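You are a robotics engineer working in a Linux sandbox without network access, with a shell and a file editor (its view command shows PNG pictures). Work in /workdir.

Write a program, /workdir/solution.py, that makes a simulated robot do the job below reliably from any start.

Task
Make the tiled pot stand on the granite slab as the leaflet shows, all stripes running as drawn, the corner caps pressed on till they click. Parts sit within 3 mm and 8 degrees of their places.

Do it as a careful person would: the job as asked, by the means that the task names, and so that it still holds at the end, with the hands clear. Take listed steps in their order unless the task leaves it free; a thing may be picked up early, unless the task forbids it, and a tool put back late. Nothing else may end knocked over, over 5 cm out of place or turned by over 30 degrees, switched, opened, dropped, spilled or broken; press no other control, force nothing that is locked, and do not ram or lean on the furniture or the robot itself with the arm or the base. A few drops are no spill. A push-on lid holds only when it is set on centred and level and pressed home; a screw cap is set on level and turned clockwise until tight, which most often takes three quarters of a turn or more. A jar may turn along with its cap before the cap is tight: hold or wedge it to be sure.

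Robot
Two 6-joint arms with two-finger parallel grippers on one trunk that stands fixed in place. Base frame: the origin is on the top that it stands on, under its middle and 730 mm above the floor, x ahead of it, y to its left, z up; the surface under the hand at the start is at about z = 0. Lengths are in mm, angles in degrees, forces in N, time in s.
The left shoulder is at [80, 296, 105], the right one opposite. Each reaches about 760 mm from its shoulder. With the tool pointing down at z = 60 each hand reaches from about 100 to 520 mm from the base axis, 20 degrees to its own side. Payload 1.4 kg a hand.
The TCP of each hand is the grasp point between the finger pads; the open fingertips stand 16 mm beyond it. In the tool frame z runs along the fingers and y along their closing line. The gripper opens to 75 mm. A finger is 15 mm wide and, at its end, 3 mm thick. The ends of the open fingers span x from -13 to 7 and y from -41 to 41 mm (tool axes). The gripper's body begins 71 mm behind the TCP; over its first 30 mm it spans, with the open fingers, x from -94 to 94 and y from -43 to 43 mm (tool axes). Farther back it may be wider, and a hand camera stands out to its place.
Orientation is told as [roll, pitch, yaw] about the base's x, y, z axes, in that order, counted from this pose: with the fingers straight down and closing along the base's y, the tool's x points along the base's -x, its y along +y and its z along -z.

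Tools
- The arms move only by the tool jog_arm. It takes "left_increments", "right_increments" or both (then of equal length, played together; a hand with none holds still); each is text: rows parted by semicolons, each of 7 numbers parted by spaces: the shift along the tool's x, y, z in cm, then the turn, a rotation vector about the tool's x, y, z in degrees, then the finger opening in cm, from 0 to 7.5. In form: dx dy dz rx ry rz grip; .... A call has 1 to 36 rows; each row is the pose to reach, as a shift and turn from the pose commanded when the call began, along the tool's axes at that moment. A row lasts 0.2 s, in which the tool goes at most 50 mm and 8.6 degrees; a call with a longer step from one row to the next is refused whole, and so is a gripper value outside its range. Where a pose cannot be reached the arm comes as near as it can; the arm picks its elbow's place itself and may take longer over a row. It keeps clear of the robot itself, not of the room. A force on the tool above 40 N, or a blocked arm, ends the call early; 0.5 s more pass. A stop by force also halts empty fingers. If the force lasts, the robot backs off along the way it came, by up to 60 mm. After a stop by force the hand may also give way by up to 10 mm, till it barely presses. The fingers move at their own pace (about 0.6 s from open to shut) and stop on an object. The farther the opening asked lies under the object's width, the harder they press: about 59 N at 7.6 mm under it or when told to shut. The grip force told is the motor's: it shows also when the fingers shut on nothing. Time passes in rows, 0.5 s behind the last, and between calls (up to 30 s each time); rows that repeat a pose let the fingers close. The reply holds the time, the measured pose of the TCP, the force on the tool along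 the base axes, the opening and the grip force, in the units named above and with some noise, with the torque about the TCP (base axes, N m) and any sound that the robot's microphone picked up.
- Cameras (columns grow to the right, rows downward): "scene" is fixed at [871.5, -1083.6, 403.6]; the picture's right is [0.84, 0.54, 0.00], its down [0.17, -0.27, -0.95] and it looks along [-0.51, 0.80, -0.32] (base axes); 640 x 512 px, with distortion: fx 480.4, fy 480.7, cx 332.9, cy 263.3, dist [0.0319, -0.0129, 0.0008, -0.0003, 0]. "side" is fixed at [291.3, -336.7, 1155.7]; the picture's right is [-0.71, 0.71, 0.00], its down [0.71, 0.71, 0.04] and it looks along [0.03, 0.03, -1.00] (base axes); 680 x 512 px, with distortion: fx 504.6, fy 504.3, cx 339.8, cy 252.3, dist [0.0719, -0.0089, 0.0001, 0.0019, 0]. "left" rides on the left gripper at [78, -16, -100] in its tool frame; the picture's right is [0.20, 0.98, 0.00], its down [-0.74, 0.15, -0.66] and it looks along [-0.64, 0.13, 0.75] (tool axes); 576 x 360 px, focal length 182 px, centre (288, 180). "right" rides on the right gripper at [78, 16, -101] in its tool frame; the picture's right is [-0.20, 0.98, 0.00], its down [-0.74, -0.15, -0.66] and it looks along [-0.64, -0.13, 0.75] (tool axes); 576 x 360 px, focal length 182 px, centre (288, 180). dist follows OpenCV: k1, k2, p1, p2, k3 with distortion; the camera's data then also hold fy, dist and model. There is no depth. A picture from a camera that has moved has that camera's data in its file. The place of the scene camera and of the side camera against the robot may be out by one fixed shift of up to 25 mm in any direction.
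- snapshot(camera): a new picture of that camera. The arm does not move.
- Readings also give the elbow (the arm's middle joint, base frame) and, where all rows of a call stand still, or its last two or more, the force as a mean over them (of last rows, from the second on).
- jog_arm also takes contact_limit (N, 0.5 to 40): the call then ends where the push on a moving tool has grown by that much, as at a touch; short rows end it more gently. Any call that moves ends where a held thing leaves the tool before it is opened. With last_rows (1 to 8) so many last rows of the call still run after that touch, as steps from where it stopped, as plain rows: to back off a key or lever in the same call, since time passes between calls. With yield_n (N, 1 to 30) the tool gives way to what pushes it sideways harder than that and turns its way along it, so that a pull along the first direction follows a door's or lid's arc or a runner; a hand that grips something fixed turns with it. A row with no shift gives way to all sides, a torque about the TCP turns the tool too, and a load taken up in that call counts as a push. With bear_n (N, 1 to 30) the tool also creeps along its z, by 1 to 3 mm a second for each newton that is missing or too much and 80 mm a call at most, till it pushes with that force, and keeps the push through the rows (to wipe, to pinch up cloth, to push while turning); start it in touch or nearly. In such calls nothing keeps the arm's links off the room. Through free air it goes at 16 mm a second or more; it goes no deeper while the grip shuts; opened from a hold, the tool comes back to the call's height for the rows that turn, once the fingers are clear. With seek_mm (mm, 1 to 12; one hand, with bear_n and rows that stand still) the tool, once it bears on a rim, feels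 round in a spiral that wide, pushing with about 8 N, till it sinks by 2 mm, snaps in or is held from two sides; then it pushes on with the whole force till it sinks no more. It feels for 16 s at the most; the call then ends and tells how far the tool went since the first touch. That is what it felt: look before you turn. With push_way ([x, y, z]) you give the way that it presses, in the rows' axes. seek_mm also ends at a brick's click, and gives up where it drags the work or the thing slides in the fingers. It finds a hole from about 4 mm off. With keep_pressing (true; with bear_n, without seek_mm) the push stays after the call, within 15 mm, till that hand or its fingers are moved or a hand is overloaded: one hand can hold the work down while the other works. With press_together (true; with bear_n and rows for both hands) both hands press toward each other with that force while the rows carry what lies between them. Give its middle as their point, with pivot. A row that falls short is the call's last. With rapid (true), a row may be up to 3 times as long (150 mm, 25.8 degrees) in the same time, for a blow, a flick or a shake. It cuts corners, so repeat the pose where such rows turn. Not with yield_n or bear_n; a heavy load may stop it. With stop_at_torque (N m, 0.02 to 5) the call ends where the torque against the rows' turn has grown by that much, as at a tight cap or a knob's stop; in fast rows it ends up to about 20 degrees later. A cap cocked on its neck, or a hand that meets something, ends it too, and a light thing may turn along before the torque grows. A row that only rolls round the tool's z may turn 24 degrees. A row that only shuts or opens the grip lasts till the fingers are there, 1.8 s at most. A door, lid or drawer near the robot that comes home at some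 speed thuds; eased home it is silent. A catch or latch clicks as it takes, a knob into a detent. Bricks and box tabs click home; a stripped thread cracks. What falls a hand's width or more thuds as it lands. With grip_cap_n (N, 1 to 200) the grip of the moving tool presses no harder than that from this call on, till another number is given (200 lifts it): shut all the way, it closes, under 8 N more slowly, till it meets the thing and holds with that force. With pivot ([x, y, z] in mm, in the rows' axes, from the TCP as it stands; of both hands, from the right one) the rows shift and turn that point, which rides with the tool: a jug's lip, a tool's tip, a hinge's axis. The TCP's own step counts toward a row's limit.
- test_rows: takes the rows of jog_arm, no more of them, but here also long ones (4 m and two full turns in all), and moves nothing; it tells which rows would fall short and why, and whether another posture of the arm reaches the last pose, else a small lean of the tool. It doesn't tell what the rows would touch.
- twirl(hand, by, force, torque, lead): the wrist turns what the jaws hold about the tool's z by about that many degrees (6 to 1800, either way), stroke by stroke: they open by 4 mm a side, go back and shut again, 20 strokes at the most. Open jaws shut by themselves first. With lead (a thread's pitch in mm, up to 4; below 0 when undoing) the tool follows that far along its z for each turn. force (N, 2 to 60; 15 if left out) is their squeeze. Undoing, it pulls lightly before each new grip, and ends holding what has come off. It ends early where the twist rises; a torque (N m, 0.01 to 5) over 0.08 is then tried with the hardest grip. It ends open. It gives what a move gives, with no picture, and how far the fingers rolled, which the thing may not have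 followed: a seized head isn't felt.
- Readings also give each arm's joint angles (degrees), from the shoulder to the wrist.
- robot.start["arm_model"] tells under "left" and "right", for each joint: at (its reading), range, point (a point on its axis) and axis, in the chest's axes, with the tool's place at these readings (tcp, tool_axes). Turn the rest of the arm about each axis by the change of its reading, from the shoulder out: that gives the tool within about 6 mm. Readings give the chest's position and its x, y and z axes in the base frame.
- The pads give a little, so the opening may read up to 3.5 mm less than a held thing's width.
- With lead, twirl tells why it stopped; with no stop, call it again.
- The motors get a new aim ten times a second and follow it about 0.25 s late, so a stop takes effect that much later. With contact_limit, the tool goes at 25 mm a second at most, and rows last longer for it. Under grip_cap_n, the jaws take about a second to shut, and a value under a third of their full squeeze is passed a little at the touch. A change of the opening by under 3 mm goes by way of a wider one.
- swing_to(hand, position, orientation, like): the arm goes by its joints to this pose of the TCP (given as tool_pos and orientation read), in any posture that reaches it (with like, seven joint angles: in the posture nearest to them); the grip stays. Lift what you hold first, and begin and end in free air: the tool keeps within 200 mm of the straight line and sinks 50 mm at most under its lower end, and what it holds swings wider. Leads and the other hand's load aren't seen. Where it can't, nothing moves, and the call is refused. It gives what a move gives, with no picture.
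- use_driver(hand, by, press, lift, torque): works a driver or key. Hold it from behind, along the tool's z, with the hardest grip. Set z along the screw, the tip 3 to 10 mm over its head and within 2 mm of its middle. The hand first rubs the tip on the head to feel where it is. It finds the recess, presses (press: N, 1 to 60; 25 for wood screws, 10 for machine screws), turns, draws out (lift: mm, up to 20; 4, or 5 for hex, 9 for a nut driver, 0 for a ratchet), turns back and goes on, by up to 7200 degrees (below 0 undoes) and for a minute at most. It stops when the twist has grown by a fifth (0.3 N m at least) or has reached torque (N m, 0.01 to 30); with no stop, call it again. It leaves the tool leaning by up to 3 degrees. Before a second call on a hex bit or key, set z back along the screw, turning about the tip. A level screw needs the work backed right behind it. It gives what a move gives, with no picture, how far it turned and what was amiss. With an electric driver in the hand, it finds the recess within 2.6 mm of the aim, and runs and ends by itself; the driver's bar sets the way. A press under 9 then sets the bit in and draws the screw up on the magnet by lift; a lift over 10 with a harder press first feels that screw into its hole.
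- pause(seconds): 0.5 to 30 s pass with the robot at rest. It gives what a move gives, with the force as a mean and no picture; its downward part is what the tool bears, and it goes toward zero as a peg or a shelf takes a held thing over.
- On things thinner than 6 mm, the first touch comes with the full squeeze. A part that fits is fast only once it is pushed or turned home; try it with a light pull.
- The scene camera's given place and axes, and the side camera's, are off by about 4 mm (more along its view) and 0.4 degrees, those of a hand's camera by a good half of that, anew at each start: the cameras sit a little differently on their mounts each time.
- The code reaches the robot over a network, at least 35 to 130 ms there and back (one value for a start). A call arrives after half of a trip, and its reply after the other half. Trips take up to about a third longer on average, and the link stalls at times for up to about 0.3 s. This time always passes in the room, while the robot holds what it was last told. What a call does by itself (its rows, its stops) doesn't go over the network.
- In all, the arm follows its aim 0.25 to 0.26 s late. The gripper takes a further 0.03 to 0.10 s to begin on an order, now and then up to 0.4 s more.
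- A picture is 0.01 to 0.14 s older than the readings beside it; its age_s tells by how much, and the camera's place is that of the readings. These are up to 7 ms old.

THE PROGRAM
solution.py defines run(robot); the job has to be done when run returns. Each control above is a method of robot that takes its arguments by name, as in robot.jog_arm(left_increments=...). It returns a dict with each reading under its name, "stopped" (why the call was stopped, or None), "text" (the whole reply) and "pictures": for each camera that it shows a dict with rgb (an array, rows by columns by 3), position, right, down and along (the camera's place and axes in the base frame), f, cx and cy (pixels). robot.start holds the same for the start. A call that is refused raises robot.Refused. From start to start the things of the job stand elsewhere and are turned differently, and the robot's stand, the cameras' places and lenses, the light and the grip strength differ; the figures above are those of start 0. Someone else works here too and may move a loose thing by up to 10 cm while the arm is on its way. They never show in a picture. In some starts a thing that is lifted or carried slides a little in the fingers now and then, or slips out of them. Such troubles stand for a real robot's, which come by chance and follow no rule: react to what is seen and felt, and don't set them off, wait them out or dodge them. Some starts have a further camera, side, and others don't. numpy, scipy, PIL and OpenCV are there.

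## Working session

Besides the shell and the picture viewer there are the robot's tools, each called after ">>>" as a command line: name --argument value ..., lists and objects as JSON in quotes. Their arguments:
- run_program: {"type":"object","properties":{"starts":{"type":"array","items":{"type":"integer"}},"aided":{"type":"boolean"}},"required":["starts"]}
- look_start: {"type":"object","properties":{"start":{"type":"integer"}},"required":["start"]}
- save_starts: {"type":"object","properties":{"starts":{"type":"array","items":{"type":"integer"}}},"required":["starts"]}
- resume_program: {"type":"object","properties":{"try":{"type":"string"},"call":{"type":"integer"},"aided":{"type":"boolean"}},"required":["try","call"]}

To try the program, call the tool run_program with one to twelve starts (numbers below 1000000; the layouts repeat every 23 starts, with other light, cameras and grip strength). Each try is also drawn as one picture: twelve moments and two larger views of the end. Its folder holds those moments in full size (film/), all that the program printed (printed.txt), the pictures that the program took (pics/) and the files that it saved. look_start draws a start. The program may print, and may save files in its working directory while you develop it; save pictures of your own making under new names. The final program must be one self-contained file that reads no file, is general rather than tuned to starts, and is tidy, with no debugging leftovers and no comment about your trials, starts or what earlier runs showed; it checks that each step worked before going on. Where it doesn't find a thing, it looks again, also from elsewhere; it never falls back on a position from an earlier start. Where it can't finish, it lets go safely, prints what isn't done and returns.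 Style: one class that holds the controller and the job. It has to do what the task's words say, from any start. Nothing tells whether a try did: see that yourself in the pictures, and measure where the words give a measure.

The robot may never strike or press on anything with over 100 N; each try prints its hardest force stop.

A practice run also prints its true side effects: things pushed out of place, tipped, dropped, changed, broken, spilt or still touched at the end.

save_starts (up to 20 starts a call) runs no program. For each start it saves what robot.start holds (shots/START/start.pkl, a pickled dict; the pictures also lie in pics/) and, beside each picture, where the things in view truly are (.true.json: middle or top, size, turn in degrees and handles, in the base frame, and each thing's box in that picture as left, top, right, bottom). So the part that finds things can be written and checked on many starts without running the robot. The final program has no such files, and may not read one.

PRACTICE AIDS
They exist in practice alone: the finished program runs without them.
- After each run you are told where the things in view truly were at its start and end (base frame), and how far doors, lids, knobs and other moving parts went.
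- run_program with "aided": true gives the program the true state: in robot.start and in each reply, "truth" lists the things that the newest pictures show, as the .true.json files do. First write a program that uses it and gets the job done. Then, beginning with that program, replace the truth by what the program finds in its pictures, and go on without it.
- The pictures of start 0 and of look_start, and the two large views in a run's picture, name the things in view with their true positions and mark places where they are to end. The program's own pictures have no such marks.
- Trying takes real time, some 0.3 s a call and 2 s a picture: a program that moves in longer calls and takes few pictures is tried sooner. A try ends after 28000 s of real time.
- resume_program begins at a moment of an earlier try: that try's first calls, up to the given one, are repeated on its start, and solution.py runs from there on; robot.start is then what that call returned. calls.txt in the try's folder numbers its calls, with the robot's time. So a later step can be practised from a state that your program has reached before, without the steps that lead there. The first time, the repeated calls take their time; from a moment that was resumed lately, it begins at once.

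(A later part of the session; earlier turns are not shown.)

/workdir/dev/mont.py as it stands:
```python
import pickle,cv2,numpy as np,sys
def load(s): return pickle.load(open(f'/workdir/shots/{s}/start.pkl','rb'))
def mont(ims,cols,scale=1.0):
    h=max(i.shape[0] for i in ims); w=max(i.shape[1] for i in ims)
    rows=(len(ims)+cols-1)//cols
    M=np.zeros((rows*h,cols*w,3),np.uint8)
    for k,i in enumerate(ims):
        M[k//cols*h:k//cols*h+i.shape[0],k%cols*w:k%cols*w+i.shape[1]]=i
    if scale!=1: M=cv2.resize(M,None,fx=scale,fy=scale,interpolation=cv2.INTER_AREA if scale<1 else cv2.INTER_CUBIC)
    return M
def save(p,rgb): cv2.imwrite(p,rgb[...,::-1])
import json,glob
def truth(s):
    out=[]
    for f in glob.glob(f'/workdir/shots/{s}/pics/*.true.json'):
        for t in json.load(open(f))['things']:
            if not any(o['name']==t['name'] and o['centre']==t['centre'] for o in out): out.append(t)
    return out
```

```bash
cd /workdir/dev; cat src/f_plan.py src/g_work.py
```

```text
    # ------------------------------------------------------------------------ planning
    def elbow_room(self, arm, q, grip, ignore=None):
        """How far fingers and gripper stay from the slab and the loose parts."""
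        tools = tool_pose(arm, q)
        centres, radii = arm_balls(arm, q)
        points = np.concatenate([carry(tools, finger_skin(grip)), centres], axis=-2)
        radii = np.r_[np.zeros(points.shape[-2] - len(radii)), radii + 3]
        gaps = [box_distance(points, part.pose, half_size(part.kind))
                for part in self.parts if part is not ignore]
        if ignore is None or ignore.pose[2, 3] < 5:
            gaps.append(self.slab_gap(points))
        else:                                          # the part lies on the slab
            gaps += [box_distance(points, part.pose, half_size(part.kind)) + 2
                     for part in self.on_slab() if not overlap(part, ignore) or part.kind != ignore.kind]
        return (np.min(gaps + [points[..., 2] + 20], axis=0) - radii).min(axis=-1)

    def strain(self, arm, tools, lift=34):
        """Postures for tool poses, and how awkward each is to reach and to lift from."""
        q = joints_for(arm, tools)
        lifted = joints_for(arm, shift(z=lift) @ tools)
        room = np.minimum(joint_room(q), joint_room(lifted))
        stretch = length(tools[..., :2, 3] - arm.base[:2, 3]) / 450
        return q, np.where(room > 2, 8 / np.maximum(room, 2) + stretch ** 2, np.inf)

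    def grudge(self, arm, tools):
        """A cost on tool poses near those at which the arm has failed."""
        return sum(25 * (length(to_vector(inverse(tool) @ tools) / (25, 25, 25, 9, 9, 25)) < 1)
                   for tried, tool in self.failed_picks if tried is arm)

    def pick_costs(self, arm, part):
        """What each of the part's grasps costs where it lies; infinite where it is barred."""
        poses, costs = grasps(part.kind)
        q, strain = self.strain(arm, part.pose @ poses)
        costs, able = costs + strain, np.isfinite(strain)
        if able.any():
            grip = width(part.kind) + 7
            room = self.clearance(arm, q[able], grip, other_q=self.other(arm).rest)
            near = self.elbow_room(arm, q[able], grip, part)
            costs[able] += np.where((room > 2) & (near > 1),
                                    20 / np.maximum(room, 2) + 6 / np.maximum(near, 1), np.inf)
        return costs

    def slot_costs(self, arm, kind, poses):
        """For each grasp the cost of its best free slot, with that slot and the part's turn."""
        slots = [slot for slot in self.slots if slot.kind == kind]
        turns = symmetries(kind)
        places = np.array([slot.pose @ turns for slot in slots]).reshape(-1, 4, 4)
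        q, costs = self.strain(arm, self.slab @ places[:, None] @ poses)
        costs += 1.5 * np.repeat([slot.failures for slot in slots], len(turns))[:, None]
        costs[:, (-poses[:, 2, 2] < np.cos(np.radians(35))) | (np.abs(poses[:, 0, 3]) > 45)] = np.inf
        if kind == "grey":
            costs += 2 * np.abs(poses[:, 1, 1])      # the fingers have more room along the stripes
        able = np.isfinite(costs)
        if able.any():
            room = self.clearance(arm, q[able], width(kind), other_q=self.other(arm).rest)
            costs[able] += np.where(room > 8, 40 / np.maximum(room, 8), np.inf)
        best = costs.argmin(axis=0)
        return costs.min(axis=0), [(slots[index // len(turns)], places[index]) for index in best]

    def free_spot(self, arm, kind, grasp):
        """The best free place on the table to set a part down for the next grasp, or None."""
        middle = self.ground[(self.seen > 0.3) & (self.ground[:, 0] > 100)] * (1, 1, 0)
        yaws = np.arange(0, 360, 30)
        spots = np.array([flat(x, y, yaw) for x, y, _ in middle for yaw in yaws])
        q, costs = self.strain(arm, spots @ grasp)
        spots, q, costs = (one[np.isfinite(costs)] for one in (spots, q, costs))
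        gap = self.table_room(kind, spots)
        spots, q, costs = (one[gap > 12] for one in (spots, q, costs + 60 / np.maximum(gap, 12)))
        onward = 30 + length(spots[:, :3, 3] - self.slab[:3, 3]) / 30
        poses, own = grasps(kind)
        for taker in self.arms:
            ending = own + self.slot_costs(taker, kind, poses)[0]
            chosen = np.argsort(ending)[:54 if kind == "cap" else 12]
            for index in chosen[np.isfinite(ending[chosen])]:
                onward = np.minimum(onward, ending[index] + self.strain(taker, spots @ poses[index])[1])
        for index in np.argsort(costs + onward)[:200]:
            if (self.clearance(arm, q[index], width(kind), other_q=self.other(arm).rest) > 5
                    and self.elbow_room(arm, q[index], width(kind) + 14) > 3):
                return spots[index], costs[index] + onward[index]
        return None, np.inf

    def table_room(self, kind, spots, ignore=None):
        """How far a part at these spots would lie from everything else."""
        points = carry(spots, outline(kind) + (0, 0, THICKNESS / 2))
        gaps = [box_distance(points, part.pose, half_size(part.kind))
                for part in self.parts if part is not ignore]
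        gaps += [length(points[..., :2] - foot) - 120 for foot in np.unique(TRUNK[:, :2], axis=0)]
        gaps += [self.slab_gap(points) - 5, leaflet_distance(points, self.leaflet) - 30]
        return np.minimum(np.min(gaps, axis=(0, -1)), 40)

    def choose_pick(self, kind):
        """The best (arm, part, grasp): straight to a slot if it can be, else by the table."""
        poses, options = grasps(kind)[0], []
        for arm in self.arms:
            ending = self.slot_costs(arm, kind, poses)[0]
            for part in self.loose(kind):
                costs = self.pick_costs(arm, part) + (arm is not self.active)
                costs += np.where(np.isfinite(ending), ending, 50) + self.grudge(arm, part.pose @ poses)
                costs -= 100 * (part.pose[2, 3] > 5)   # one that lies on the slab is in the way
                options += [(costs[index], arm, part, poses[index], np.isfinite(ending[index]))
                            for index in np.argsort(costs)[:4] if np.isfinite(costs[index])]
        for cost, arm, part, grasp, direct in sorted(options, key=lambda option: option[0])[:10]:
            if direct or self.free_spot(arm, kind, grasp)[0] is not None:
                debug("choose", kind, arm.name, part.pose[:2, 3], "tilt", float(180 - lean(grasp)), float(cost))  #dbg
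                return arm, part, grasp
        return None

    def poke_costs(self, arm, part, move=(0, 0, 0)):
        """What each way of setting the shut fingertips on a part and sliding them costs."""
        poses, costs = pokes()
        for tools in (part.pose @ poses, shift(*move) @ part.pose @ poses):
            q, strain = self.strain(arm, tools, lift=18)
            costs = costs + strain / 2
            able = np.isfinite(costs)
            if able.any():
                room = self.clearance(arm, q[able], 0, other_q=self.other(arm).rest)
                room = np.minimum(room, self.elbow_room(arm, q[able], 0, part) + 8)
                costs[able] += np.where(room > 1, 10 / np.maximum(room, 1), np.inf)
        return costs + self.grudge(arm, part.pose @ poses)

    def choose_drag(self, kind):
        """The best (arm, part, poke, move) to pull a part that lies too far off into reach."""
        options = []
        for arm, part in itertools.product(self.arms, self.loose(kind)):
            inward = (arm.base - part.pose)[:2, 3]
            if not 480 < length(inward) < 800:
                continue
            moves = []
            for turn, way in itertools.product(range(-45, 46, 15), (50, 90, 130, 170)):
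                move = np.r_[way * spin(2, turn)[:2, :2] @ inward / length(inward), 0]
                spots = np.array([shift(*k * move) @ part.pose for k in np.linspace(0.2, 1, 9)])
                room = self.table_room(kind, spots, part)
                moves.append((max(length(inward - move[:2]) - 540, 0) / 10 + way / 60
                              + 40 / max(room[-1], 1) + max(4 - room.min(), 0), move))
            for cost, move in sorted(moves, key=lambda pair: pair[0])[:4]:
                costs = self.poke_costs(arm, part, move) + cost
                options.append((costs.min(), arm, part, pokes()[0][costs.argmin()], move))
        best = min(options, key=lambda option: option[0], default=(np.inf,))
        return best[1:] if np.isfinite(best[0]) else None

    # ------------------------------------------------------------------------ measuring
    def sight_part(self, view, part, slack):
        """Measures a known part anew in a close view; forgets it if it is not there."""
        yaw = 0.01 if part.kind == "cap" else slack
        if part.pose[2, 3] < 5:
            found = fit_part(view, part.kind, levelled(part.pose, 0), (slack, slack, 2, 0.4, 0.4, yaw),
                             (slack + 2, 4, 2.5, 1.5))
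        else:
            found = fit_part(view, part.kind, part.pose, (slack, slack, 3, 3, 3, yaw),
                             (slack + 2, 4, 2.5, 1.5))
        debug("part", part.kind, to_vector(inverse(part.pose) @ found.pose), "z", float(found.pose[2, 3]), float(found.share), float(found.likeness))  #dbg
        if found.share > 0.45 and found.likeness > (0.5 if found.share > 0.8 else 0.7):
            part.pose, part.sharpness = found.pose, found.sharpness
            return True
        self.drop(part)
        self.doubt(part.pose)
        self.note_parts(view, 300, part.kind if part.pose[2, 3] > 5 else None)
        return False

    def sight_held(self, view):
        """How the part lies in the tool's frame; it may have slid or swung between the pads."""
        held = view.arm.held
        firm, free = (fit_part(view, held.kind, view.tool @ held.pose, spread, reaches,
                               pivot=inverse(held.pose) @ shift(z=TIP - 3))
                      for spread, reaches in (((2.5, 1, 1, 0.4, 1, 0.8), (5, 3, 2, 1.5)),
                                              ((6, 1, 3, 0.6, 7, 0.8), (10, 7, 4, 2.5, 1.5))))
        debug("held", to_vector(inverse(view.tool) @ firm.pose @ inverse(held.pose)), float(firm.share), to_vector(inverse(view.tool) @ free.pose @ inverse(held.pose)), float(free.share), float(firm.likeness))  #dbg
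        if free.share > firm.share + 0.12:
            held.pose = inverse(view.tool) @ free.pose
            return held.pose
        return inverse(view.tool) @ firm.pose

    def sight_slab(self, view, guess, slack):
        """The slab's pose as this view has it, wherever it may have been moved; or None."""
        fit = fit_slab(view, guess, self.placed, (slack, slack, 1 + slack / 3, 0.4, 0.4, slack / 3),
                       (slack + 1, 3, 2, 1.5))
        debug("slab", to_vector(inverse(guess) @ view.camera @ fit.pose), fit.count, float(fit.share), getattr(fit, "groups", 0))  #dbg
        if not fit.sound:
            other = find_slab(view, self.placed, heading(guess) + np.arange(-36, 37, 6), 60)
            debug("slab sought", other and (to_vector(inverse(guess) @ view.camera @ other.pose), other.count, other.share, other.groups))  #dbg
            if other is not None and other.count >= fit.count:
                fit = other
            elif fit.share < 0.7 or fit.count < 50:
                return None
        self.slab = levelled(view.camera @ fit.pose, 0)
        return view.camera @ fit.pose

    def overlook_slab(self, arm, tries=5):
        """Yields views from above the slab, each from elsewhere, with the slab's pose in them."""
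        points = carry(self.slab, np.array([(x, y, SLAB_TOP) for x in (-100, 0, 100)
                                            for y in (-100, 0, 100)]))
        sharp = sharpness(arm, self.lookouts, points)
        worth = (sharp > 0).mean(axis=1) ** 2 * np.minimum(sharp, 0.8).mean(axis=1)
        for _ in range(tries):
            view = self.visit(arm, worth)
            if view is None:
                return
            worth *= np.minimum(length((self.lookouts - view.q) / (40, 35, 40, 25, 20, 70)) / 1.5, 1)
            slab = self.sight_slab(view, self.slab, 6)
            if slab is not None:
                yield view, slab

    # ------------------------------------------------------------------------ fetching
    def approach(self, arm, part, hold, lift):
        """Brings the tool above its hold on a part and looks; tells whether the part is there."""
        hover = [joints_for(arm, shift(z=z) @ part.pose @ hold) for z in (lift + 10, lift)]
        if not self.travel(arm, next((q for q in hover if joint_room(q) > 1), hover[-1])):
            self.failed_picks.append((arm, part.pose @ hold))
            return False
        return self.sight_part(self.look(arm), part, 6)

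    def pick(self, arm, part, grasp):
        """Takes a loose part up, once the fingers are seen to stand right beside it."""
        self.take_over(arm)
        size, q = width(part.kind), joints_for(arm, part.pose @ grasp)
        self.rise(arm, CARRY_HEIGHT - 6, 8)
        arm.grip = next((size + extra for extra in (20, 13)
                         if self.elbow_room(arm, q, size + extra, part) > 5), size + 7)
        if not self.approach(arm, part, grasp, 34):
            return
        for leeway in (1, 1.3, 2, 0):
            if not leeway or not self.descend(arm, part.pose @ grasp, 16):
                self.failed_picks.append((arm, part.pose @ grasp))
                return
            view = self.look(arm)
            if not self.sight_part(view, part, 2):
                return
            miss = inverse(part.pose) @ view.tool @ shift(z=TIP) - grasp @ shift(z=TIP)
            debug("pick miss", miss[:3, 3], arm.force)  #dbg
            if length(miss[:2, 3]) < 3 * leeway and abs(miss[2, 3]) < 1.1 * leeway:
                break
        self.set_grip(arm, size - 8)
        debug("closed", arm.opening)  #dbg
        if not -3.5 < arm.opening - size < 1.5:
            self.failed_picks.append((arm, part.pose @ grasp))
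            self.set_grip(arm, size + 10)
            return
        self.drop(part)
        off = to_vector(inverse(tool_pose(arm, arm.q)) @ part.pose @ grasp)
        arm.held = Record(kind=part.kind, tries=0,    # the pads centre and square the part
                          pose=from_vector(off * (1, 0, 1, 0, 1, 0)) @ inverse(grasp))
        self.rise(arm)

    def press(self, arm, part, poke, push, move=(0, 0, 0)):
        """Sets the shut fingertips on a part, bears down and slides them by move."""
        self.take_over(arm)
        self.rise(arm, CARRY_HEIGHT - 6, 8)
        arm.grip = 0.0
        before = part.pose
        if not self.approach(arm, part, poke, 18) or length((part.pose - before)[:2, 3]) > 15:
            return False
        tool = levelled(part.pose, part.pose[2, 3]) @ poke
        if self.descend(arm, tool, 14, push) and np.any(move):
            self.play(arm, self.line(arm, shift(z=-push) @ tool, move, 3 + length(move) / 25))
        debug("pressed", arm.force, (inverse(tool) @ tool_pose(arm, arm.q))[:3, 3], (tool_pose(arm, arm.q) - tool)[:3, 3], move)  #dbg
        part.pose = shift(*(tool_pose(arm, arm.q) - tool)[:2, 3] * (length(move) > 30)) @ part.pose
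        self.rise(arm)
        return True

    def prod(self, part, push, move=(0, 0, 0)):
        """Presses a part on the slab with whichever arm is best placed."""
        costs = [self.poke_costs(arm, part, move) + 3 * (arm is not self.active) for arm in self.arms]
        which, index = np.unravel_index(np.argmin(costs), np.shape(costs))
        return np.isfinite(np.min(costs)) and self.press(self.arms[which], part, pokes()[0][index],
                                                         push, move)

    def fetch(self, kind):
        """One step toward having a part of this kind in a hand."""
        choice = self.choose_pick(kind)
        if choice is not None:
            return self.pick(*choice)
        choice = self.choose_drag(kind)
        if choice is None:
            return self.search(kind)
        arm, part, poke, move = choice
        debug("drag", kind, arm.name, part.pose[:2, 3], move, float(180 - lean(poke)))  #dbg
        if self.press(arm, part, poke, 14, move):
            self.sight_part(self.look(arm), part, 6)

    # ------------------------------------------------------------------------ placing
    def release(self, arm, pose):
        """Lets go of a part that stands at this pose, with no wider opening than there is room."""
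        kind, arm.held = arm.held.kind, None
        tips = carry(tool_pose(arm, arm.q), finger_skin(width(kind) + 8))
        tight = any(box_distance(tips, part.pose, half_size(part.kind)).min() < 1
                    for part in self.on_slab())
        self.set_grip(arm, width(kind) + (1.5 if tight else 8))
        debug("opened", arm.opening)  #dbg
        self.rise(arm)
        self.parts.append(Record(kind=kind, pose=pose, sharpness=0.6))

    def insert(self, arm, slot, place):
        """Lowers the held part into its place and lets go only once it has gone in."""
        barrier = RIB_HEIGHT if slot.kind in TILES else PIN_TOP - SLAB_TOP
        slab, slot.failures = self.slab, slot.failures + 1
        hover = shift(z=CARRY_HEIGHT - SLAB_TOP) @ slab @ place @ inverse(arm.held.pose)
        if not self.travel(arm, joints_for(arm, hover)):
            return
        for attempt in range(8):
            if arm.held is None:
                return
            view = self.look(arm)
            pose = self.sight_held(view)
            slab = self.sight_slab(view, slab, 2 if attempt else 6)
            if slab is None:
                next(self.overlook_slab(arm), None)
                return
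            miss = to_vector(inverse(slab @ place) @ view.tool @ pose)
            debug("MISS", slot.kind, attempt, miss, arm.force)  #dbg
            if length(miss[:2]) > 20:
                return
            if attempt > 1 and miss[2] < barrier - 2.5 and length(miss[:2]) < 2.5:
                return self.release(arm, self.slab @ place)
            tool = slab @ place @ inverse(pose)
            if attempt == 0:
                self.descend(arm, shift(z=barrier + 4) @ tool, 9)
            elif attempt in (3, 6) and miss[2] < barrier + 2:
                down = -inverse(tool)[:3, 2]
                self.play(arm, np.array([arm.q] * 3), bear_n=6, seek_mm=3, push_way=down.tolist())
            else:
                self.descend(arm, tool, barrier + 10, push=4)

    def set_down(self, arm):
        """Puts the held part where it can be taken up with a better grasp."""
        kind = arm.held.kind
        spot, _ = self.free_spot(arm, kind, inverse(arm.held.pose))
        if spot is None:
            raise LookupError(f"there is no room to set a {NAMES[kind]} down")
        debug("spot", spot[:2, 3])  #dbg
        tool = spot @ inverse(arm.held.pose)
        hover = joints_for(arm, shift(z=34) @ tool)
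        if not self.travel(arm, hover) or arm.held is None:
            self.seen[length(self.ground - spot[:3, 3]) < 45] = 0
            return
        view = self.look(arm)
        self.note_parts(view, 250)
        if self.table_room(kind, spot[None])[0] > 5:
            self.descend(arm, spot @ inverse(self.sight_held(view)), 16, push=5)
            if arm.held is not None:
                self.release(arm, levelled(tool_pose(arm, arm.q) @ arm.held.pose, 0))

    def deliver(self, arm):
        """Takes the held part to the slab, or to the table if this grasp is no good there."""
        costs, places = self.slot_costs(arm, arm.held.kind, inverse(arm.held.pose)[None])
        if np.isfinite(costs[0]) and arm.held.tries < 3:
            arm.held.tries += 1
            self.insert(arm, *places[0])
        else:
            self.set_down(arm)

    # ------------------------------------------------------------------------ checking
    def judge(self, view, slab, kind, place):
        """The part that a view shows near a place, and whether it is seated there."""
        others = [part for part in self.on_slab()
                  if length((part.pose - slab @ place)[:2, 3]) > 10]
        found = fit_part(view, kind, slab @ place, (2, 2, 2.5, 3, 3, 0.01 if kind == "cap" else 2),
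                         (6, 4, 2.5, 1.5), others)
        found.off = to_vector(inverse(slab @ place) @ found.pose)
        found.seen = found.share > 0.5 and found.likeness > 0.6
        found.seated = (found.seen and length(found.off[:2]) < 2.2
                        and found.off[2] < (3.5 if kind == "cap" else 2.2)
                        and length(found.off[3:]) < (8 if kind == "cap" else 2.8))
        debug("JUDGE", kind, found.off, float(found.share), float(found.likeness), found.seated)  #dbg
        return found

    def at_slot(self, kind):
        """A (loose part, free slot, place) where such a part lies nearly right, or None."""
        for part, slot in itertools.product(self.loose(kind), self.slots):
            for place in slot.pose @ symmetries(kind) if slot.kind == kind else ():
                off = to_vector(inverse(self.slab @ place) @ part.pose)
                if length(off[:2]) < 7 and abs(off[5]) < 11 and getattr(part, "nudges", 0) < 4:
                    return part, slot, place
        return None

    def seat(self, part, slot, place):
        """Checks a part that lies at its place, and rubs a tile home that rides on a rib."""
        arm = self.active
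        if length((tool_pose(arm, arm.q) - part.pose)[:2, 3]) < 60:
            view = self.look(arm)
            slab = self.sight_slab(view, self.slab, 3)
        else:
            slab = None
        if slab is None:
            view, slab = next(self.overlook_slab(self.take_over(self.nearest_arm())), (None, None))
        part.nudges = getattr(part, "nudges", 0) + 1
        if slab is None:
            return
        found = self.judge(view, slab, part.kind, place)
        if found.seated:
            self.drop(part)
            self.slots = [other for other in self.slots if other is not slot]
            self.placed.append(Record(kind=part.kind, slot=slot, place=place,
                                      pose=levelled(inverse(slab) @ found.pose, SLAB_TOP)))
        elif not found.seen:
            self.drop(part)
            self.lost = part.pose
        elif part.kind in TILES:
            part.pose = found.pose
            way = found.pose[:2, 2] * 20 + (slab @ place - found.pose)[:2, 3]
            self.prod(part, 6, np.r_[(9 + 2 * part.nudges) * way / length(way), 0])
        else:
            part.pose, part.nudges = found.pose, 4

    def nearest_arm(self):
        return min(self.arms, key=lambda arm: length((arm.base - self.slab)[:2, 3]))

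    def click_caps(self):
        """Presses the placed caps, the latest first, till as many clicks are heard as there are caps."""
        caps = [part for part in self.on_slab() if part.kind == "cap"]
        for push, cap in itertools.product((16, 30), caps[::-1]):
            if self.clicks < len(caps):
                cap.sharpness = 1.0
                self.prod(cap, push)

    def recover(self, kind):
        """Looks for a part that has left the fingers."""
        place, self.lost = self.lost, None
        known = len(self.loose(kind))
        self.doubt(place)
        self.rise(self.active, 70)
        self.set_grip(self.active, OPEN)
        self.note_parts(self.look(self.active), 300, kind)
        if len(self.loose(kind)) <= known:
            self.search(kind)

    def inspect(self):
        """Looks the work over from several sides and reopens the places that are not right."""
        suspects = list(self.placed)
        for view, slab in self.overlook_slab(self.take_over(self.nearest_arm()), 4):
            suspects = [part for part in suspects
                        if not self.judge(view, slab, part.kind, part.place).seated]
            if not suspects:
                return
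        for part in suspects:
            debug("SUSPECT", part.kind, part.place[:2, 3])  #dbg
            self.placed = [other for other in self.placed if other is not part]
            self.slots.append(part.slot)
            self.parts.append(Record(kind=part.kind, pose=self.slab @ part.place, sharpness=0.6))

    # ------------------------------------------------------------------------ the whole job
    def step(self, kind):
        """Does the next thing toward filling a place of this kind."""
        keep(self, _DBG.n)  #dbg
        nearly = self.at_slot(kind)
        if self.active.held is not None:
            self.deliver(self.active)
        elif self.lost is not None:
            self.recover(kind)
        elif nearly is not None:
            caps = sum(part.kind == "cap" for part in self.placed)
            self.seat(*nearly)
            if sum(part.kind == "cap" for part in self.placed) > caps:
                self.click_caps()
        else:
            self.fetch(kind)

    def assemble(self):
        """Fills the places in the leaflet's order; stops at a step that cannot be finished."""
        for kind in STEPS:
            patience = 0
            while any(slot.kind == kind for slot in self.slots):
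                left = len(self.slots)
                self.step(kind)
                patience = 0 if len(self.slots) < left else patience + 1
                if patience > 24:
                    raise LookupError(f"a {NAMES[kind]} could not be found or put in its place")
            self.click_caps()

    def work(self):
        try:
            if self.slab is None:
                self.survey()
            for _ in range(3):
                self.assemble()
                self.inspect()
                if not self.slots:
                    break
        except LookupError as error:
            print("Stopped:", error)
            debug(_tb.format_exc())  #dbg
        self.withdraw()

    def withdraw(self):
        """Puts down what is held, takes the hands away and tells what is not done."""
        for arm in self.arms:
            for _ in range(3):
                if arm.held is not None:
                    with suppress(LookupError):
                        self.set_down(arm)
            if self.slab is not None:
                self.park(arm)
        for kind in STEPS:
            missing = sum(slot.kind == kind for slot in self.slots)
            if missing:
                print(f"Not done: {missing} x {NAMES[kind]} not in place")
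        if self.clicks < sum(part.kind == "cap" for part in self.placed):
            print("Not done: a corner cap was not heard to click")
```

```bash
cd /workdir/dev; cat src/e_look.py; cat off.py
```

```text
    # ------------------------------------------------------------------------ looking
    def look(self, arm):
        picture = self.robot.snapshot(camera=arm.name)["pictures"][arm.name]
        told = shift(*picture["position"])
        axes = np.transpose([picture[axis] for axis in ("right", "down", "along")])
        told[:3, :3] = Rotation.from_matrix(axes).as_matrix()
        arm.q = solve_joints(arm.side, inverse(shoulder(arm.side)) @ told
                             @ inverse(camera_mount(arm.side)))
        view = Record(arm=arm, q=arm.q.copy(), other_q=self.other(arm).q.copy(),
                      held=arm.held, opening=arm.opening, image=picture["rgb"].astype(np.float32))
        view.call = _DBG.n  #dbg
        self.situate(view)
        return view

    def situate(self, view):
        """Works out from the arm's model where a picture was taken, and the table's shade."""
        view.tool = tool_pose(view.arm, view.q)
        view.camera = view.tool @ view.arm.mount
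        view.clear = hand_mask(view.arm.mount, view.opening)
        top, valid, _ = top_view(view, 0, 8.0, 280)
        grey = top[valid].mean(axis=1)
        dark = top[valid][grey <= np.percentile(grey, 60)]
        view.table = float(np.median(dark.mean(axis=1)))
        view.tint = dark.mean(axis=0) / dark.mean()

    def in_sight(self, view, points):
        """Which points a view shows, past the arms, the mast and the leaflet."""
        eye = view.camera[:3, 3]
        seen = sample(view.clear, project(carry(inverse(view.camera), points))) > 0.99
        own, own_sizes = arm_balls(view.arm, view.q)
        others, sizes = arm_balls(self.other(view.arm), view.other_q)
        gripper = len(BALLS[3])
        centres = np.vstack([own[:-gripper], others, TRUNK[:, :3]])
        radii = np.r_[own_sizes[:-gripper], sizes, TRUNK[:, 3]]
        seen &= (segment_distance(centres[:, None], eye, points) > radii[:, None] - 8).all(axis=0)
        if self.leaflet is not None:
            rays = eye + np.linspace(0.05, 1, 20)[:, None, None] * (points - eye)
            seen &= leaflet_distance(rays, self.leaflet).min(axis=0) > 0
        return seen

    def visit(self, arm, worth, margin=20):
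        """Goes to the most worthwhile lookout that it can reach and takes a picture there."""
        order = np.argsort(-worth)[:150]
        order = order[worth[order] > 0]
        for index in order[self.clearance(arm, self.lookouts[order]) > margin][:12]:
            if self.travel(arm, self.lookouts[index], margin):
                return self.look(arm)
        return None

    # ------------------------------------------------------------------------ calibrating
    def note_slab(self, view):
        """Takes a view of the bare slab as a measurement for the arm's model."""
        fit = find_slab(view)
        if fit is None:
            return
        seen = view.camera @ fit.pose
        place = np.r_[seen[:2, 3], heading(seen)]
        self.slab_places = self.slab_places or [place]
        quarter = 90 * round((self.slab_places[-1][2] - place[2]) / 90)
        axes = np.kron(np.eye(2), spin(2, quarter)[:3, :3])
        spread = axes.T @ inverse(fit.information) @ axes
        spread += np.diag(np.square([0.8, 0.8, 0.8, 0.13, 0.13, 0.13]))
        sight = Record(q=view.q, pose=fit.pose @ spin(2, quarter), place=len(self.slab_places) - 1,
                       weight=inverse(np.linalg.cholesky(spread)))
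        view.arm.sights.append(sight)
        misfit, places, models = self.misfit, self.slab_places, [arm.model for arm in self.arms]
        self.adjust_models()
        if self.misfit > misfit + 22:                  # the slab has been moved
            debug("slab moved", self.misfit - misfit)  #dbg
            self.slab_places = places + [place + (0, 0, quarter)]
            sight.place += 1
            for arm, model in zip(self.arms, models):
                set_model(arm, model)
            self.adjust_models()

    def adjust_models(self):
        """Fits both arms' models and the slab's places to all views of the slab."""
        def misses(arm, model, places):
            set_model(arm, model)
            found = [(model - MODEL) / MODEL_SPREAD]
            if arm.sights:
                q, poses, weights, index = (np.array([getattr(sight, key) for sight in arm.sights])
                                            for key in ("q", "pose", "weight", "place"))
                slabs = np.array([flat(*place) for place in places.reshape(-1, 3)])[index]
                miss = to_vector(inverse(tool_pose(arm, q) @ arm.mount @ poses) @ slabs)
                found += list(np.einsum("nij,nj->ni", weights, miss))
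            return np.concatenate(found)

        def all_misses(values):
            *models, places = np.split(values, (len(MODEL), 2 * len(MODEL)))
            return np.concatenate([misses(arm, model, places)
                                   for arm, model in zip(self.arms, models)])

        values = np.concatenate([arm.model for arm in self.arms] + self.slab_places)
        for _ in range(2):
            miss = all_misses(values)
            slope = np.transpose([(all_misses(values + step) - miss) / 0.01
                                  for step in 0.01 * np.eye(len(values))])
            change = np.zeros(len(values))
            for _ in range(6):
                weighted = slope.T / np.sqrt(1 + ((miss + slope @ change) / 2) ** 2)
                change = -np.linalg.solve(weighted @ slope + 1e-6 * np.eye(len(values)),
                                          weighted @ miss)
            values = values + change
        self.misfit = np.sum(8 * (np.sqrt(1 + (all_misses(values) / 2) ** 2) - 1))
        self.slab_places = list(values[2 * len(MODEL):].reshape(-1, 3))
        self.slab = flat(*self.slab_places[-1])
        debug("models", len(self.arms[0].sights), len(self.arms[1].sights), float(self.misfit))  #dbg

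    def fit_fingers(self, arm, views):
        """Finds where the camera truly sits from the dark fingers in its pictures."""
        image = np.percentile([view.image for view in views], 88, axis=0).astype(np.float32)
        still = Record(image=image, clear=np.ones(PICTURE, np.float32))
        fit = fit_pose(still, inverse(camera_mount(arm.side)), finger_edges(views[-1].opening),
                       (5, 5, 5, 0.01, 0.01, 0.01), (10, 8, 5, 3, 2))
        debug("fingers", fit.share, (inverse(fit.pose) - camera_mount(arm.side))[:3, 3])  #dbg
        if fit.share > 0.6:
            arm.finger_mount = inverse(fit.pose)
            set_model(arm, arm.model)

    def fold(self, arm):
        """Draws an arm in and up where it stands, then turns it inward."""
        corners = [arm.command, np.r_[arm.command[0], FOLDED[1:5], arm.command[5]],
                   np.r_[FOLDED[:5], -110]]
        self.follow(arm, from_polar(between(to_polar(np.array(corners)))))

    def look_round(self):
        """The first pictures, from folded postures that need no knowledge of the room."""
        views = []
        for arm in self.arms:
            self.fold(arm)
            self.settle(arm)
        for azimuth in (35, 15, 50):
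            for arm in self.arms:
                for roll in (-110, -55, 0, 55, 110):
                    self.follow(arm, between([arm.command, np.r_[azimuth, FOLDED[1:5], roll]]))
                    views.append(self.look(arm))
                self.fit_fingers(arm, views[-5:])
                for view in views[-5:]:
                    self.situate(view)
                    self.note_slab(view)
            if self.slab is not None:
                for view in views:
                    self.situate(view)
                self.leaflet = find_leaflet(views, self.slab)
                if self.leaflet is not None:
                    return views
        raise LookupError("the slab or the leaflet is not to be seen")

    def park(self, arm):
        """Folds an arm to where it is least in the other's way."""
        postures = np.array([np.r_[azimuth, FOLDED[1:]] for azimuth in range(-135, 61, 15)])
        hands = tool_pose(arm, postures)[:, :2, 3]
        away = (np.minimum(length(hands - self.slab[:2, 3]), 450)
                + np.minimum(length(hands - (250, 0)), 450) - 0.2 * np.abs(postures[:, 0]))
        if np.abs(arm.command - arm.rest).max() < 1 and away[postures[:, 0] == arm.rest[0]] > away.max() - 30:
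            return
        order = np.argsort(-away)
        for index in order[self.clearance(arm, postures[order]) > 40]:
            if np.abs(arm.command - postures[index]).max() < 1 or self.travel(arm, postures[index]):
                arm.rest = postures[index]
                return

    def take_over(self, arm):
        """Makes way for an arm to work."""
        self.park(self.other(arm))
        self.active = arm
        return arm

    def calibrate(self, arm):
        """Views the slab from unlike postures, which shows how the arm truly stands."""
        points = carry(self.slab, np.array([(x, y, SLAB_TOP) for x in (-90, -30, 30, 90)
                                            for y in (-90, -30, 30, 90)]))
        scale = np.array([40, 35, 40, 25, 20, 70])
        views = []
        while len(views) < 14 and len(arm.sights) < 9 + (len(views) < 6) * 99:
            sharp = sharpness(arm, self.lookouts, points)
            tried = [sight.q for sight in arm.sights] + [view.q for view in views] + [FOLDED]
            novelty = length((self.lookouts[:, None] - tried) / scale).min(axis=1)
            worth = (sharp > 0).mean(axis=1) ** 2 * np.minimum(sharp.mean(axis=1), 0.7) * novelty
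            view = self.visit(arm, worth, 50 if len(arm.sights) < 3 else 35)
            if view is None:
                break
            views.append(view)
            self.note_slab(view)
        return views

    def survey(self):
        """Finds slab and leaflet, calibrates both arms and notes the parts seen meanwhile."""
        views = self.look_round()
        for arm in sorted(self.arms, key=lambda arm: -len(arm.sights)):
            views += self.calibrate(self.take_over(arm))
        for view in views:
            self.situate(view)
        leaflet = find_leaflet(views, self.slab)
        self.leaflet = self.leaflet if leaflet is None else leaflet
        for view in views:
            self.note_parts(view)

    # ------------------------------------------------------------------------ finding parts
    def slab_gap(self, points):
        return box_distance(points, self.slab, np.array([SLAB_HALF, SLAB_HALF, PIN_TOP / 2]))

    def on_slab(self):
        """The placed parts, in the world's frame."""
        return [Record(kind=part.kind, pose=self.slab @ part.pose) for part in self.placed]

    def drop(self, part):
        self.parts = [known for known in self.parts if known is not part]

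    def note_parts(self, view, span=400, stray=None):
        """Adds the loose parts that a picture shows to the known ones."""
        shown = self.in_sight(view, self.ground) & (
            np.abs(self.ground - view.camera[:3, 3])[:, :2].max(axis=1) < span - 60)
        self.seen = np.maximum(self.seen, shown * sharpness(view.arm, view.q[None], self.ground)[0])
        found = [part for part in find_parts(view, span)
                 if self.slab_gap(carry(part.pose, 0.7 * outline(part.kind))).min() > 0]
        if stray and (self.slab_gap(self.ground[shown]) < 0).any():
            found += [part for part in find_parts(view, span, stray)
                      if part.sharpness > 0.55 and part.pose[2, 3] > 5
                      and self.slab_gap(carry(part.pose, outline(stray))).min() < 10
                      and all(length((part.pose - fixed.pose)[:3, 3]) > 6 for fixed in self.on_slab())]
        for part in found:
            corners = carry(part.pose, 0.7 * outline(part.kind) + (0, 0, THICKNESS))
            if self.in_sight(view, corners).mean() < 0.6:
                continue
            rivals = [known for known in self.parts if overlap(known, part)]
            if all(part.sharpness > min(0.85 * known.sharpness, 0.7) for known in rivals):
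                self.parts = [known for known in self.parts if not overlap(known, part)] + [part]

    def loose(self, kind):
        return [part for part in self.parts if part.kind == kind]

    def doubt(self, pose):
        """Marks the surroundings of a place as worth another look."""
        near = length(self.ground[:, :2] - pose[:2, 3]) < 140
        self.seen[near], self.interest[near] = 0, 5

    def search(self, kind):
        """Looks over what it has not yet seen well, till it knows one more such part."""
        reach = np.min([length(self.ground - arm.base[:3, 3]) for arm in self.arms], axis=0)
        weight = self.interest * (leaflet_distance(self.ground, self.leaflet) > 5) * (reach < 800)
        weight /= 1 + (length(self.ground - self.slab[:3, 3]) / 330) ** 4
        wanted = np.where((self.slab_gap(self.ground) < 15) & (self.interest > 1), 0.7, 0.45)
        known = len(self.loose(kind))
        for _ in range(14):
            cells = np.flatnonzero(weight * (wanted - self.seen) > 0.002)
            if not len(cells):
                break
            sharp = [np.minimum(sharpness(arm, self.lookouts, self.ground[cells]), wanted[cells])
                     for arm in self.arms]
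            gains = [(np.maximum(one - np.maximum(self.seen[cells], 0.2), 0) @ weight[cells])
                     * (1.3 if arm is self.active else 1) for arm, one in zip(self.arms, sharp)]
            index = int(np.argmax([gain.max() for gain in gains]))
            arm = self.take_over(self.arms[index])
            view = self.visit(arm, gains[index])
            if view is None:
                weight[cells] *= np.where(sharp[index][gains[index].argmax()] > 0.2, 0.3, 1)
                continue
            self.note_parts(view, stray=kind if wanted.max() > 0.5 else None)
            weight *= np.where(sharpness(arm, view.q[None], self.ground)[0] > 0.3, 0.4, 1)
            debug("search", kind, arm.name, float(gains[index].max()), len(self.parts))  #dbg
            if len(self.loose(kind)) > known:
                return
        self.seen = np.minimum(self.seen, 0.31)       # the next search begins afresh
        self.doubt(self.slab)
# offline helpers: from off import *
import glob,pickle,sys,os,time
exec(''.join(open(f).read() for f in sorted(glob.glob('/workdir/dev/src/*.py')))+open('/workdir/dev/harness.py').read())
from mont import mont,save,truth
def rundir(t): return sorted(glob.glob(f'/workdir/runs/{t}') or glob.glob(f'/workdir/runs/*_start{t}'))[-1]
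def readlog(d,decode=True):
    L=[];f=open(d+'/log.pk','rb')
    while True:
        try: n,k,r=pickle.load(f)
        except Exception: break
        if isinstance(r,dict) and decode:
            for p in r['pictures'].values(): p['rgb']=cv2.imdecode(p['rgb'],1)
        L.append((n,k,r))
    return L
class End(BaseException): pass
class Replay:
    class Refused(Exception): pass
    def __init__(s,d,until=10**9): s.L=readlog(d,False);s.start=s.L[0][2];s.i=0;s.until=until
    def __getattr__(s,n):
        def f(**k):
            s.i+=1;_DBG.n=s.i
            if s.i>=len(s.L) or s.i>s.until: raise End
            m,kk,r=s.L[s.i]
            if m!=n: print('diverged',s.i,m,n);raise End
            if isinstance(r,str): raise s.Refused(r)
            r=dict(r);r['pictures']={c:dict(p,rgb=cv2.imdecode(p['rgb'],1)) for c,p in r['pictures'].items()}
            return r
        return f
def campose(p):
    T=shift(*p['position']);T[:3,:3]=Rotation.from_matrix(np.array([p['right'],p['down'],p['along']]).T).as_matrix();return T
def dots(im,px,c,s=1):
    for u in px.reshape(-1,2):
        x,y=np.round((u+.5)*s-.5).astype(int)
        if 0<=x<im.shape[1] and 0<=y<im.shape[0]: im[y,x]=c
def state(d,name='end'):
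    j=PotStandBuilder.__new__(PotStandBuilder);j.__dict__.update(pickle.load(open(f'{d}/state_{name}.pk','rb')));upgrade(j);return j
import re
KN={'brass corner cap':'cap','walnut edge strip':'strip','brown centre tile':'centre','grey striped tile':'grey','cream striped tile':'cream','granite slab':'slab'}
def world_truth(s,j):
    T=truth(s%23);S=[t for t in T if 'slab' in t['name']][0];A=flat(*S['centre'][:2],S['yaw'])
    A=A@spin(2,90*round((heading(j.slab)-heading(A))/90));M=j.slab@inverse(A)
    return [(KN[t['name']],M@flat(*t['centre'][:2],t['yaw'])) for t in T if t['name'] in KN and 'slab' not in t['name']]
def thaw(j,v):
    v.image=v.image.astype(np.float32);j.situate(v);return v
def pic(L,i): 
    p=list(L[i][2]['pictures'].values())[0]['rgb'];return p if p.ndim==3 else cv2.imdecode(p,1)
def zoom(L,calls,box=(215,110,365,230),s=2.5,cols=3,f='a.png'):
    ims=[]
    for i in calls:
        im=cv2.resize(pic(L,i)[box[1]:box[3],box[0]:box[2]],None,fx=s,fy=s,interpolation=cv2.INTER_CUBIC);cv2.putText(im,str(i),(2,14),0,.5,(0,255,0));ims.append(im)
    save(f,mont(ims,cols))
def views_of(d,calls=None,j=None):
    """re-creates views from a log; yields (i, name, reply or view)"""
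    R=Replay(d);j=j or PotStandBuilder(R);j.robot=R;j.read(R.start)
    for i,(n,k,r) in enumerate(R.L):
        if i==0 or isinstance(r,str): continue
        if n=='snapshot':
            if k['camera'] in SIDES and (calls is None or i in calls): R.i=i-1;yield j,i,j.look(j.arms[k['camera']=='right'])
        elif 'clock' in r: j.read(r)
```

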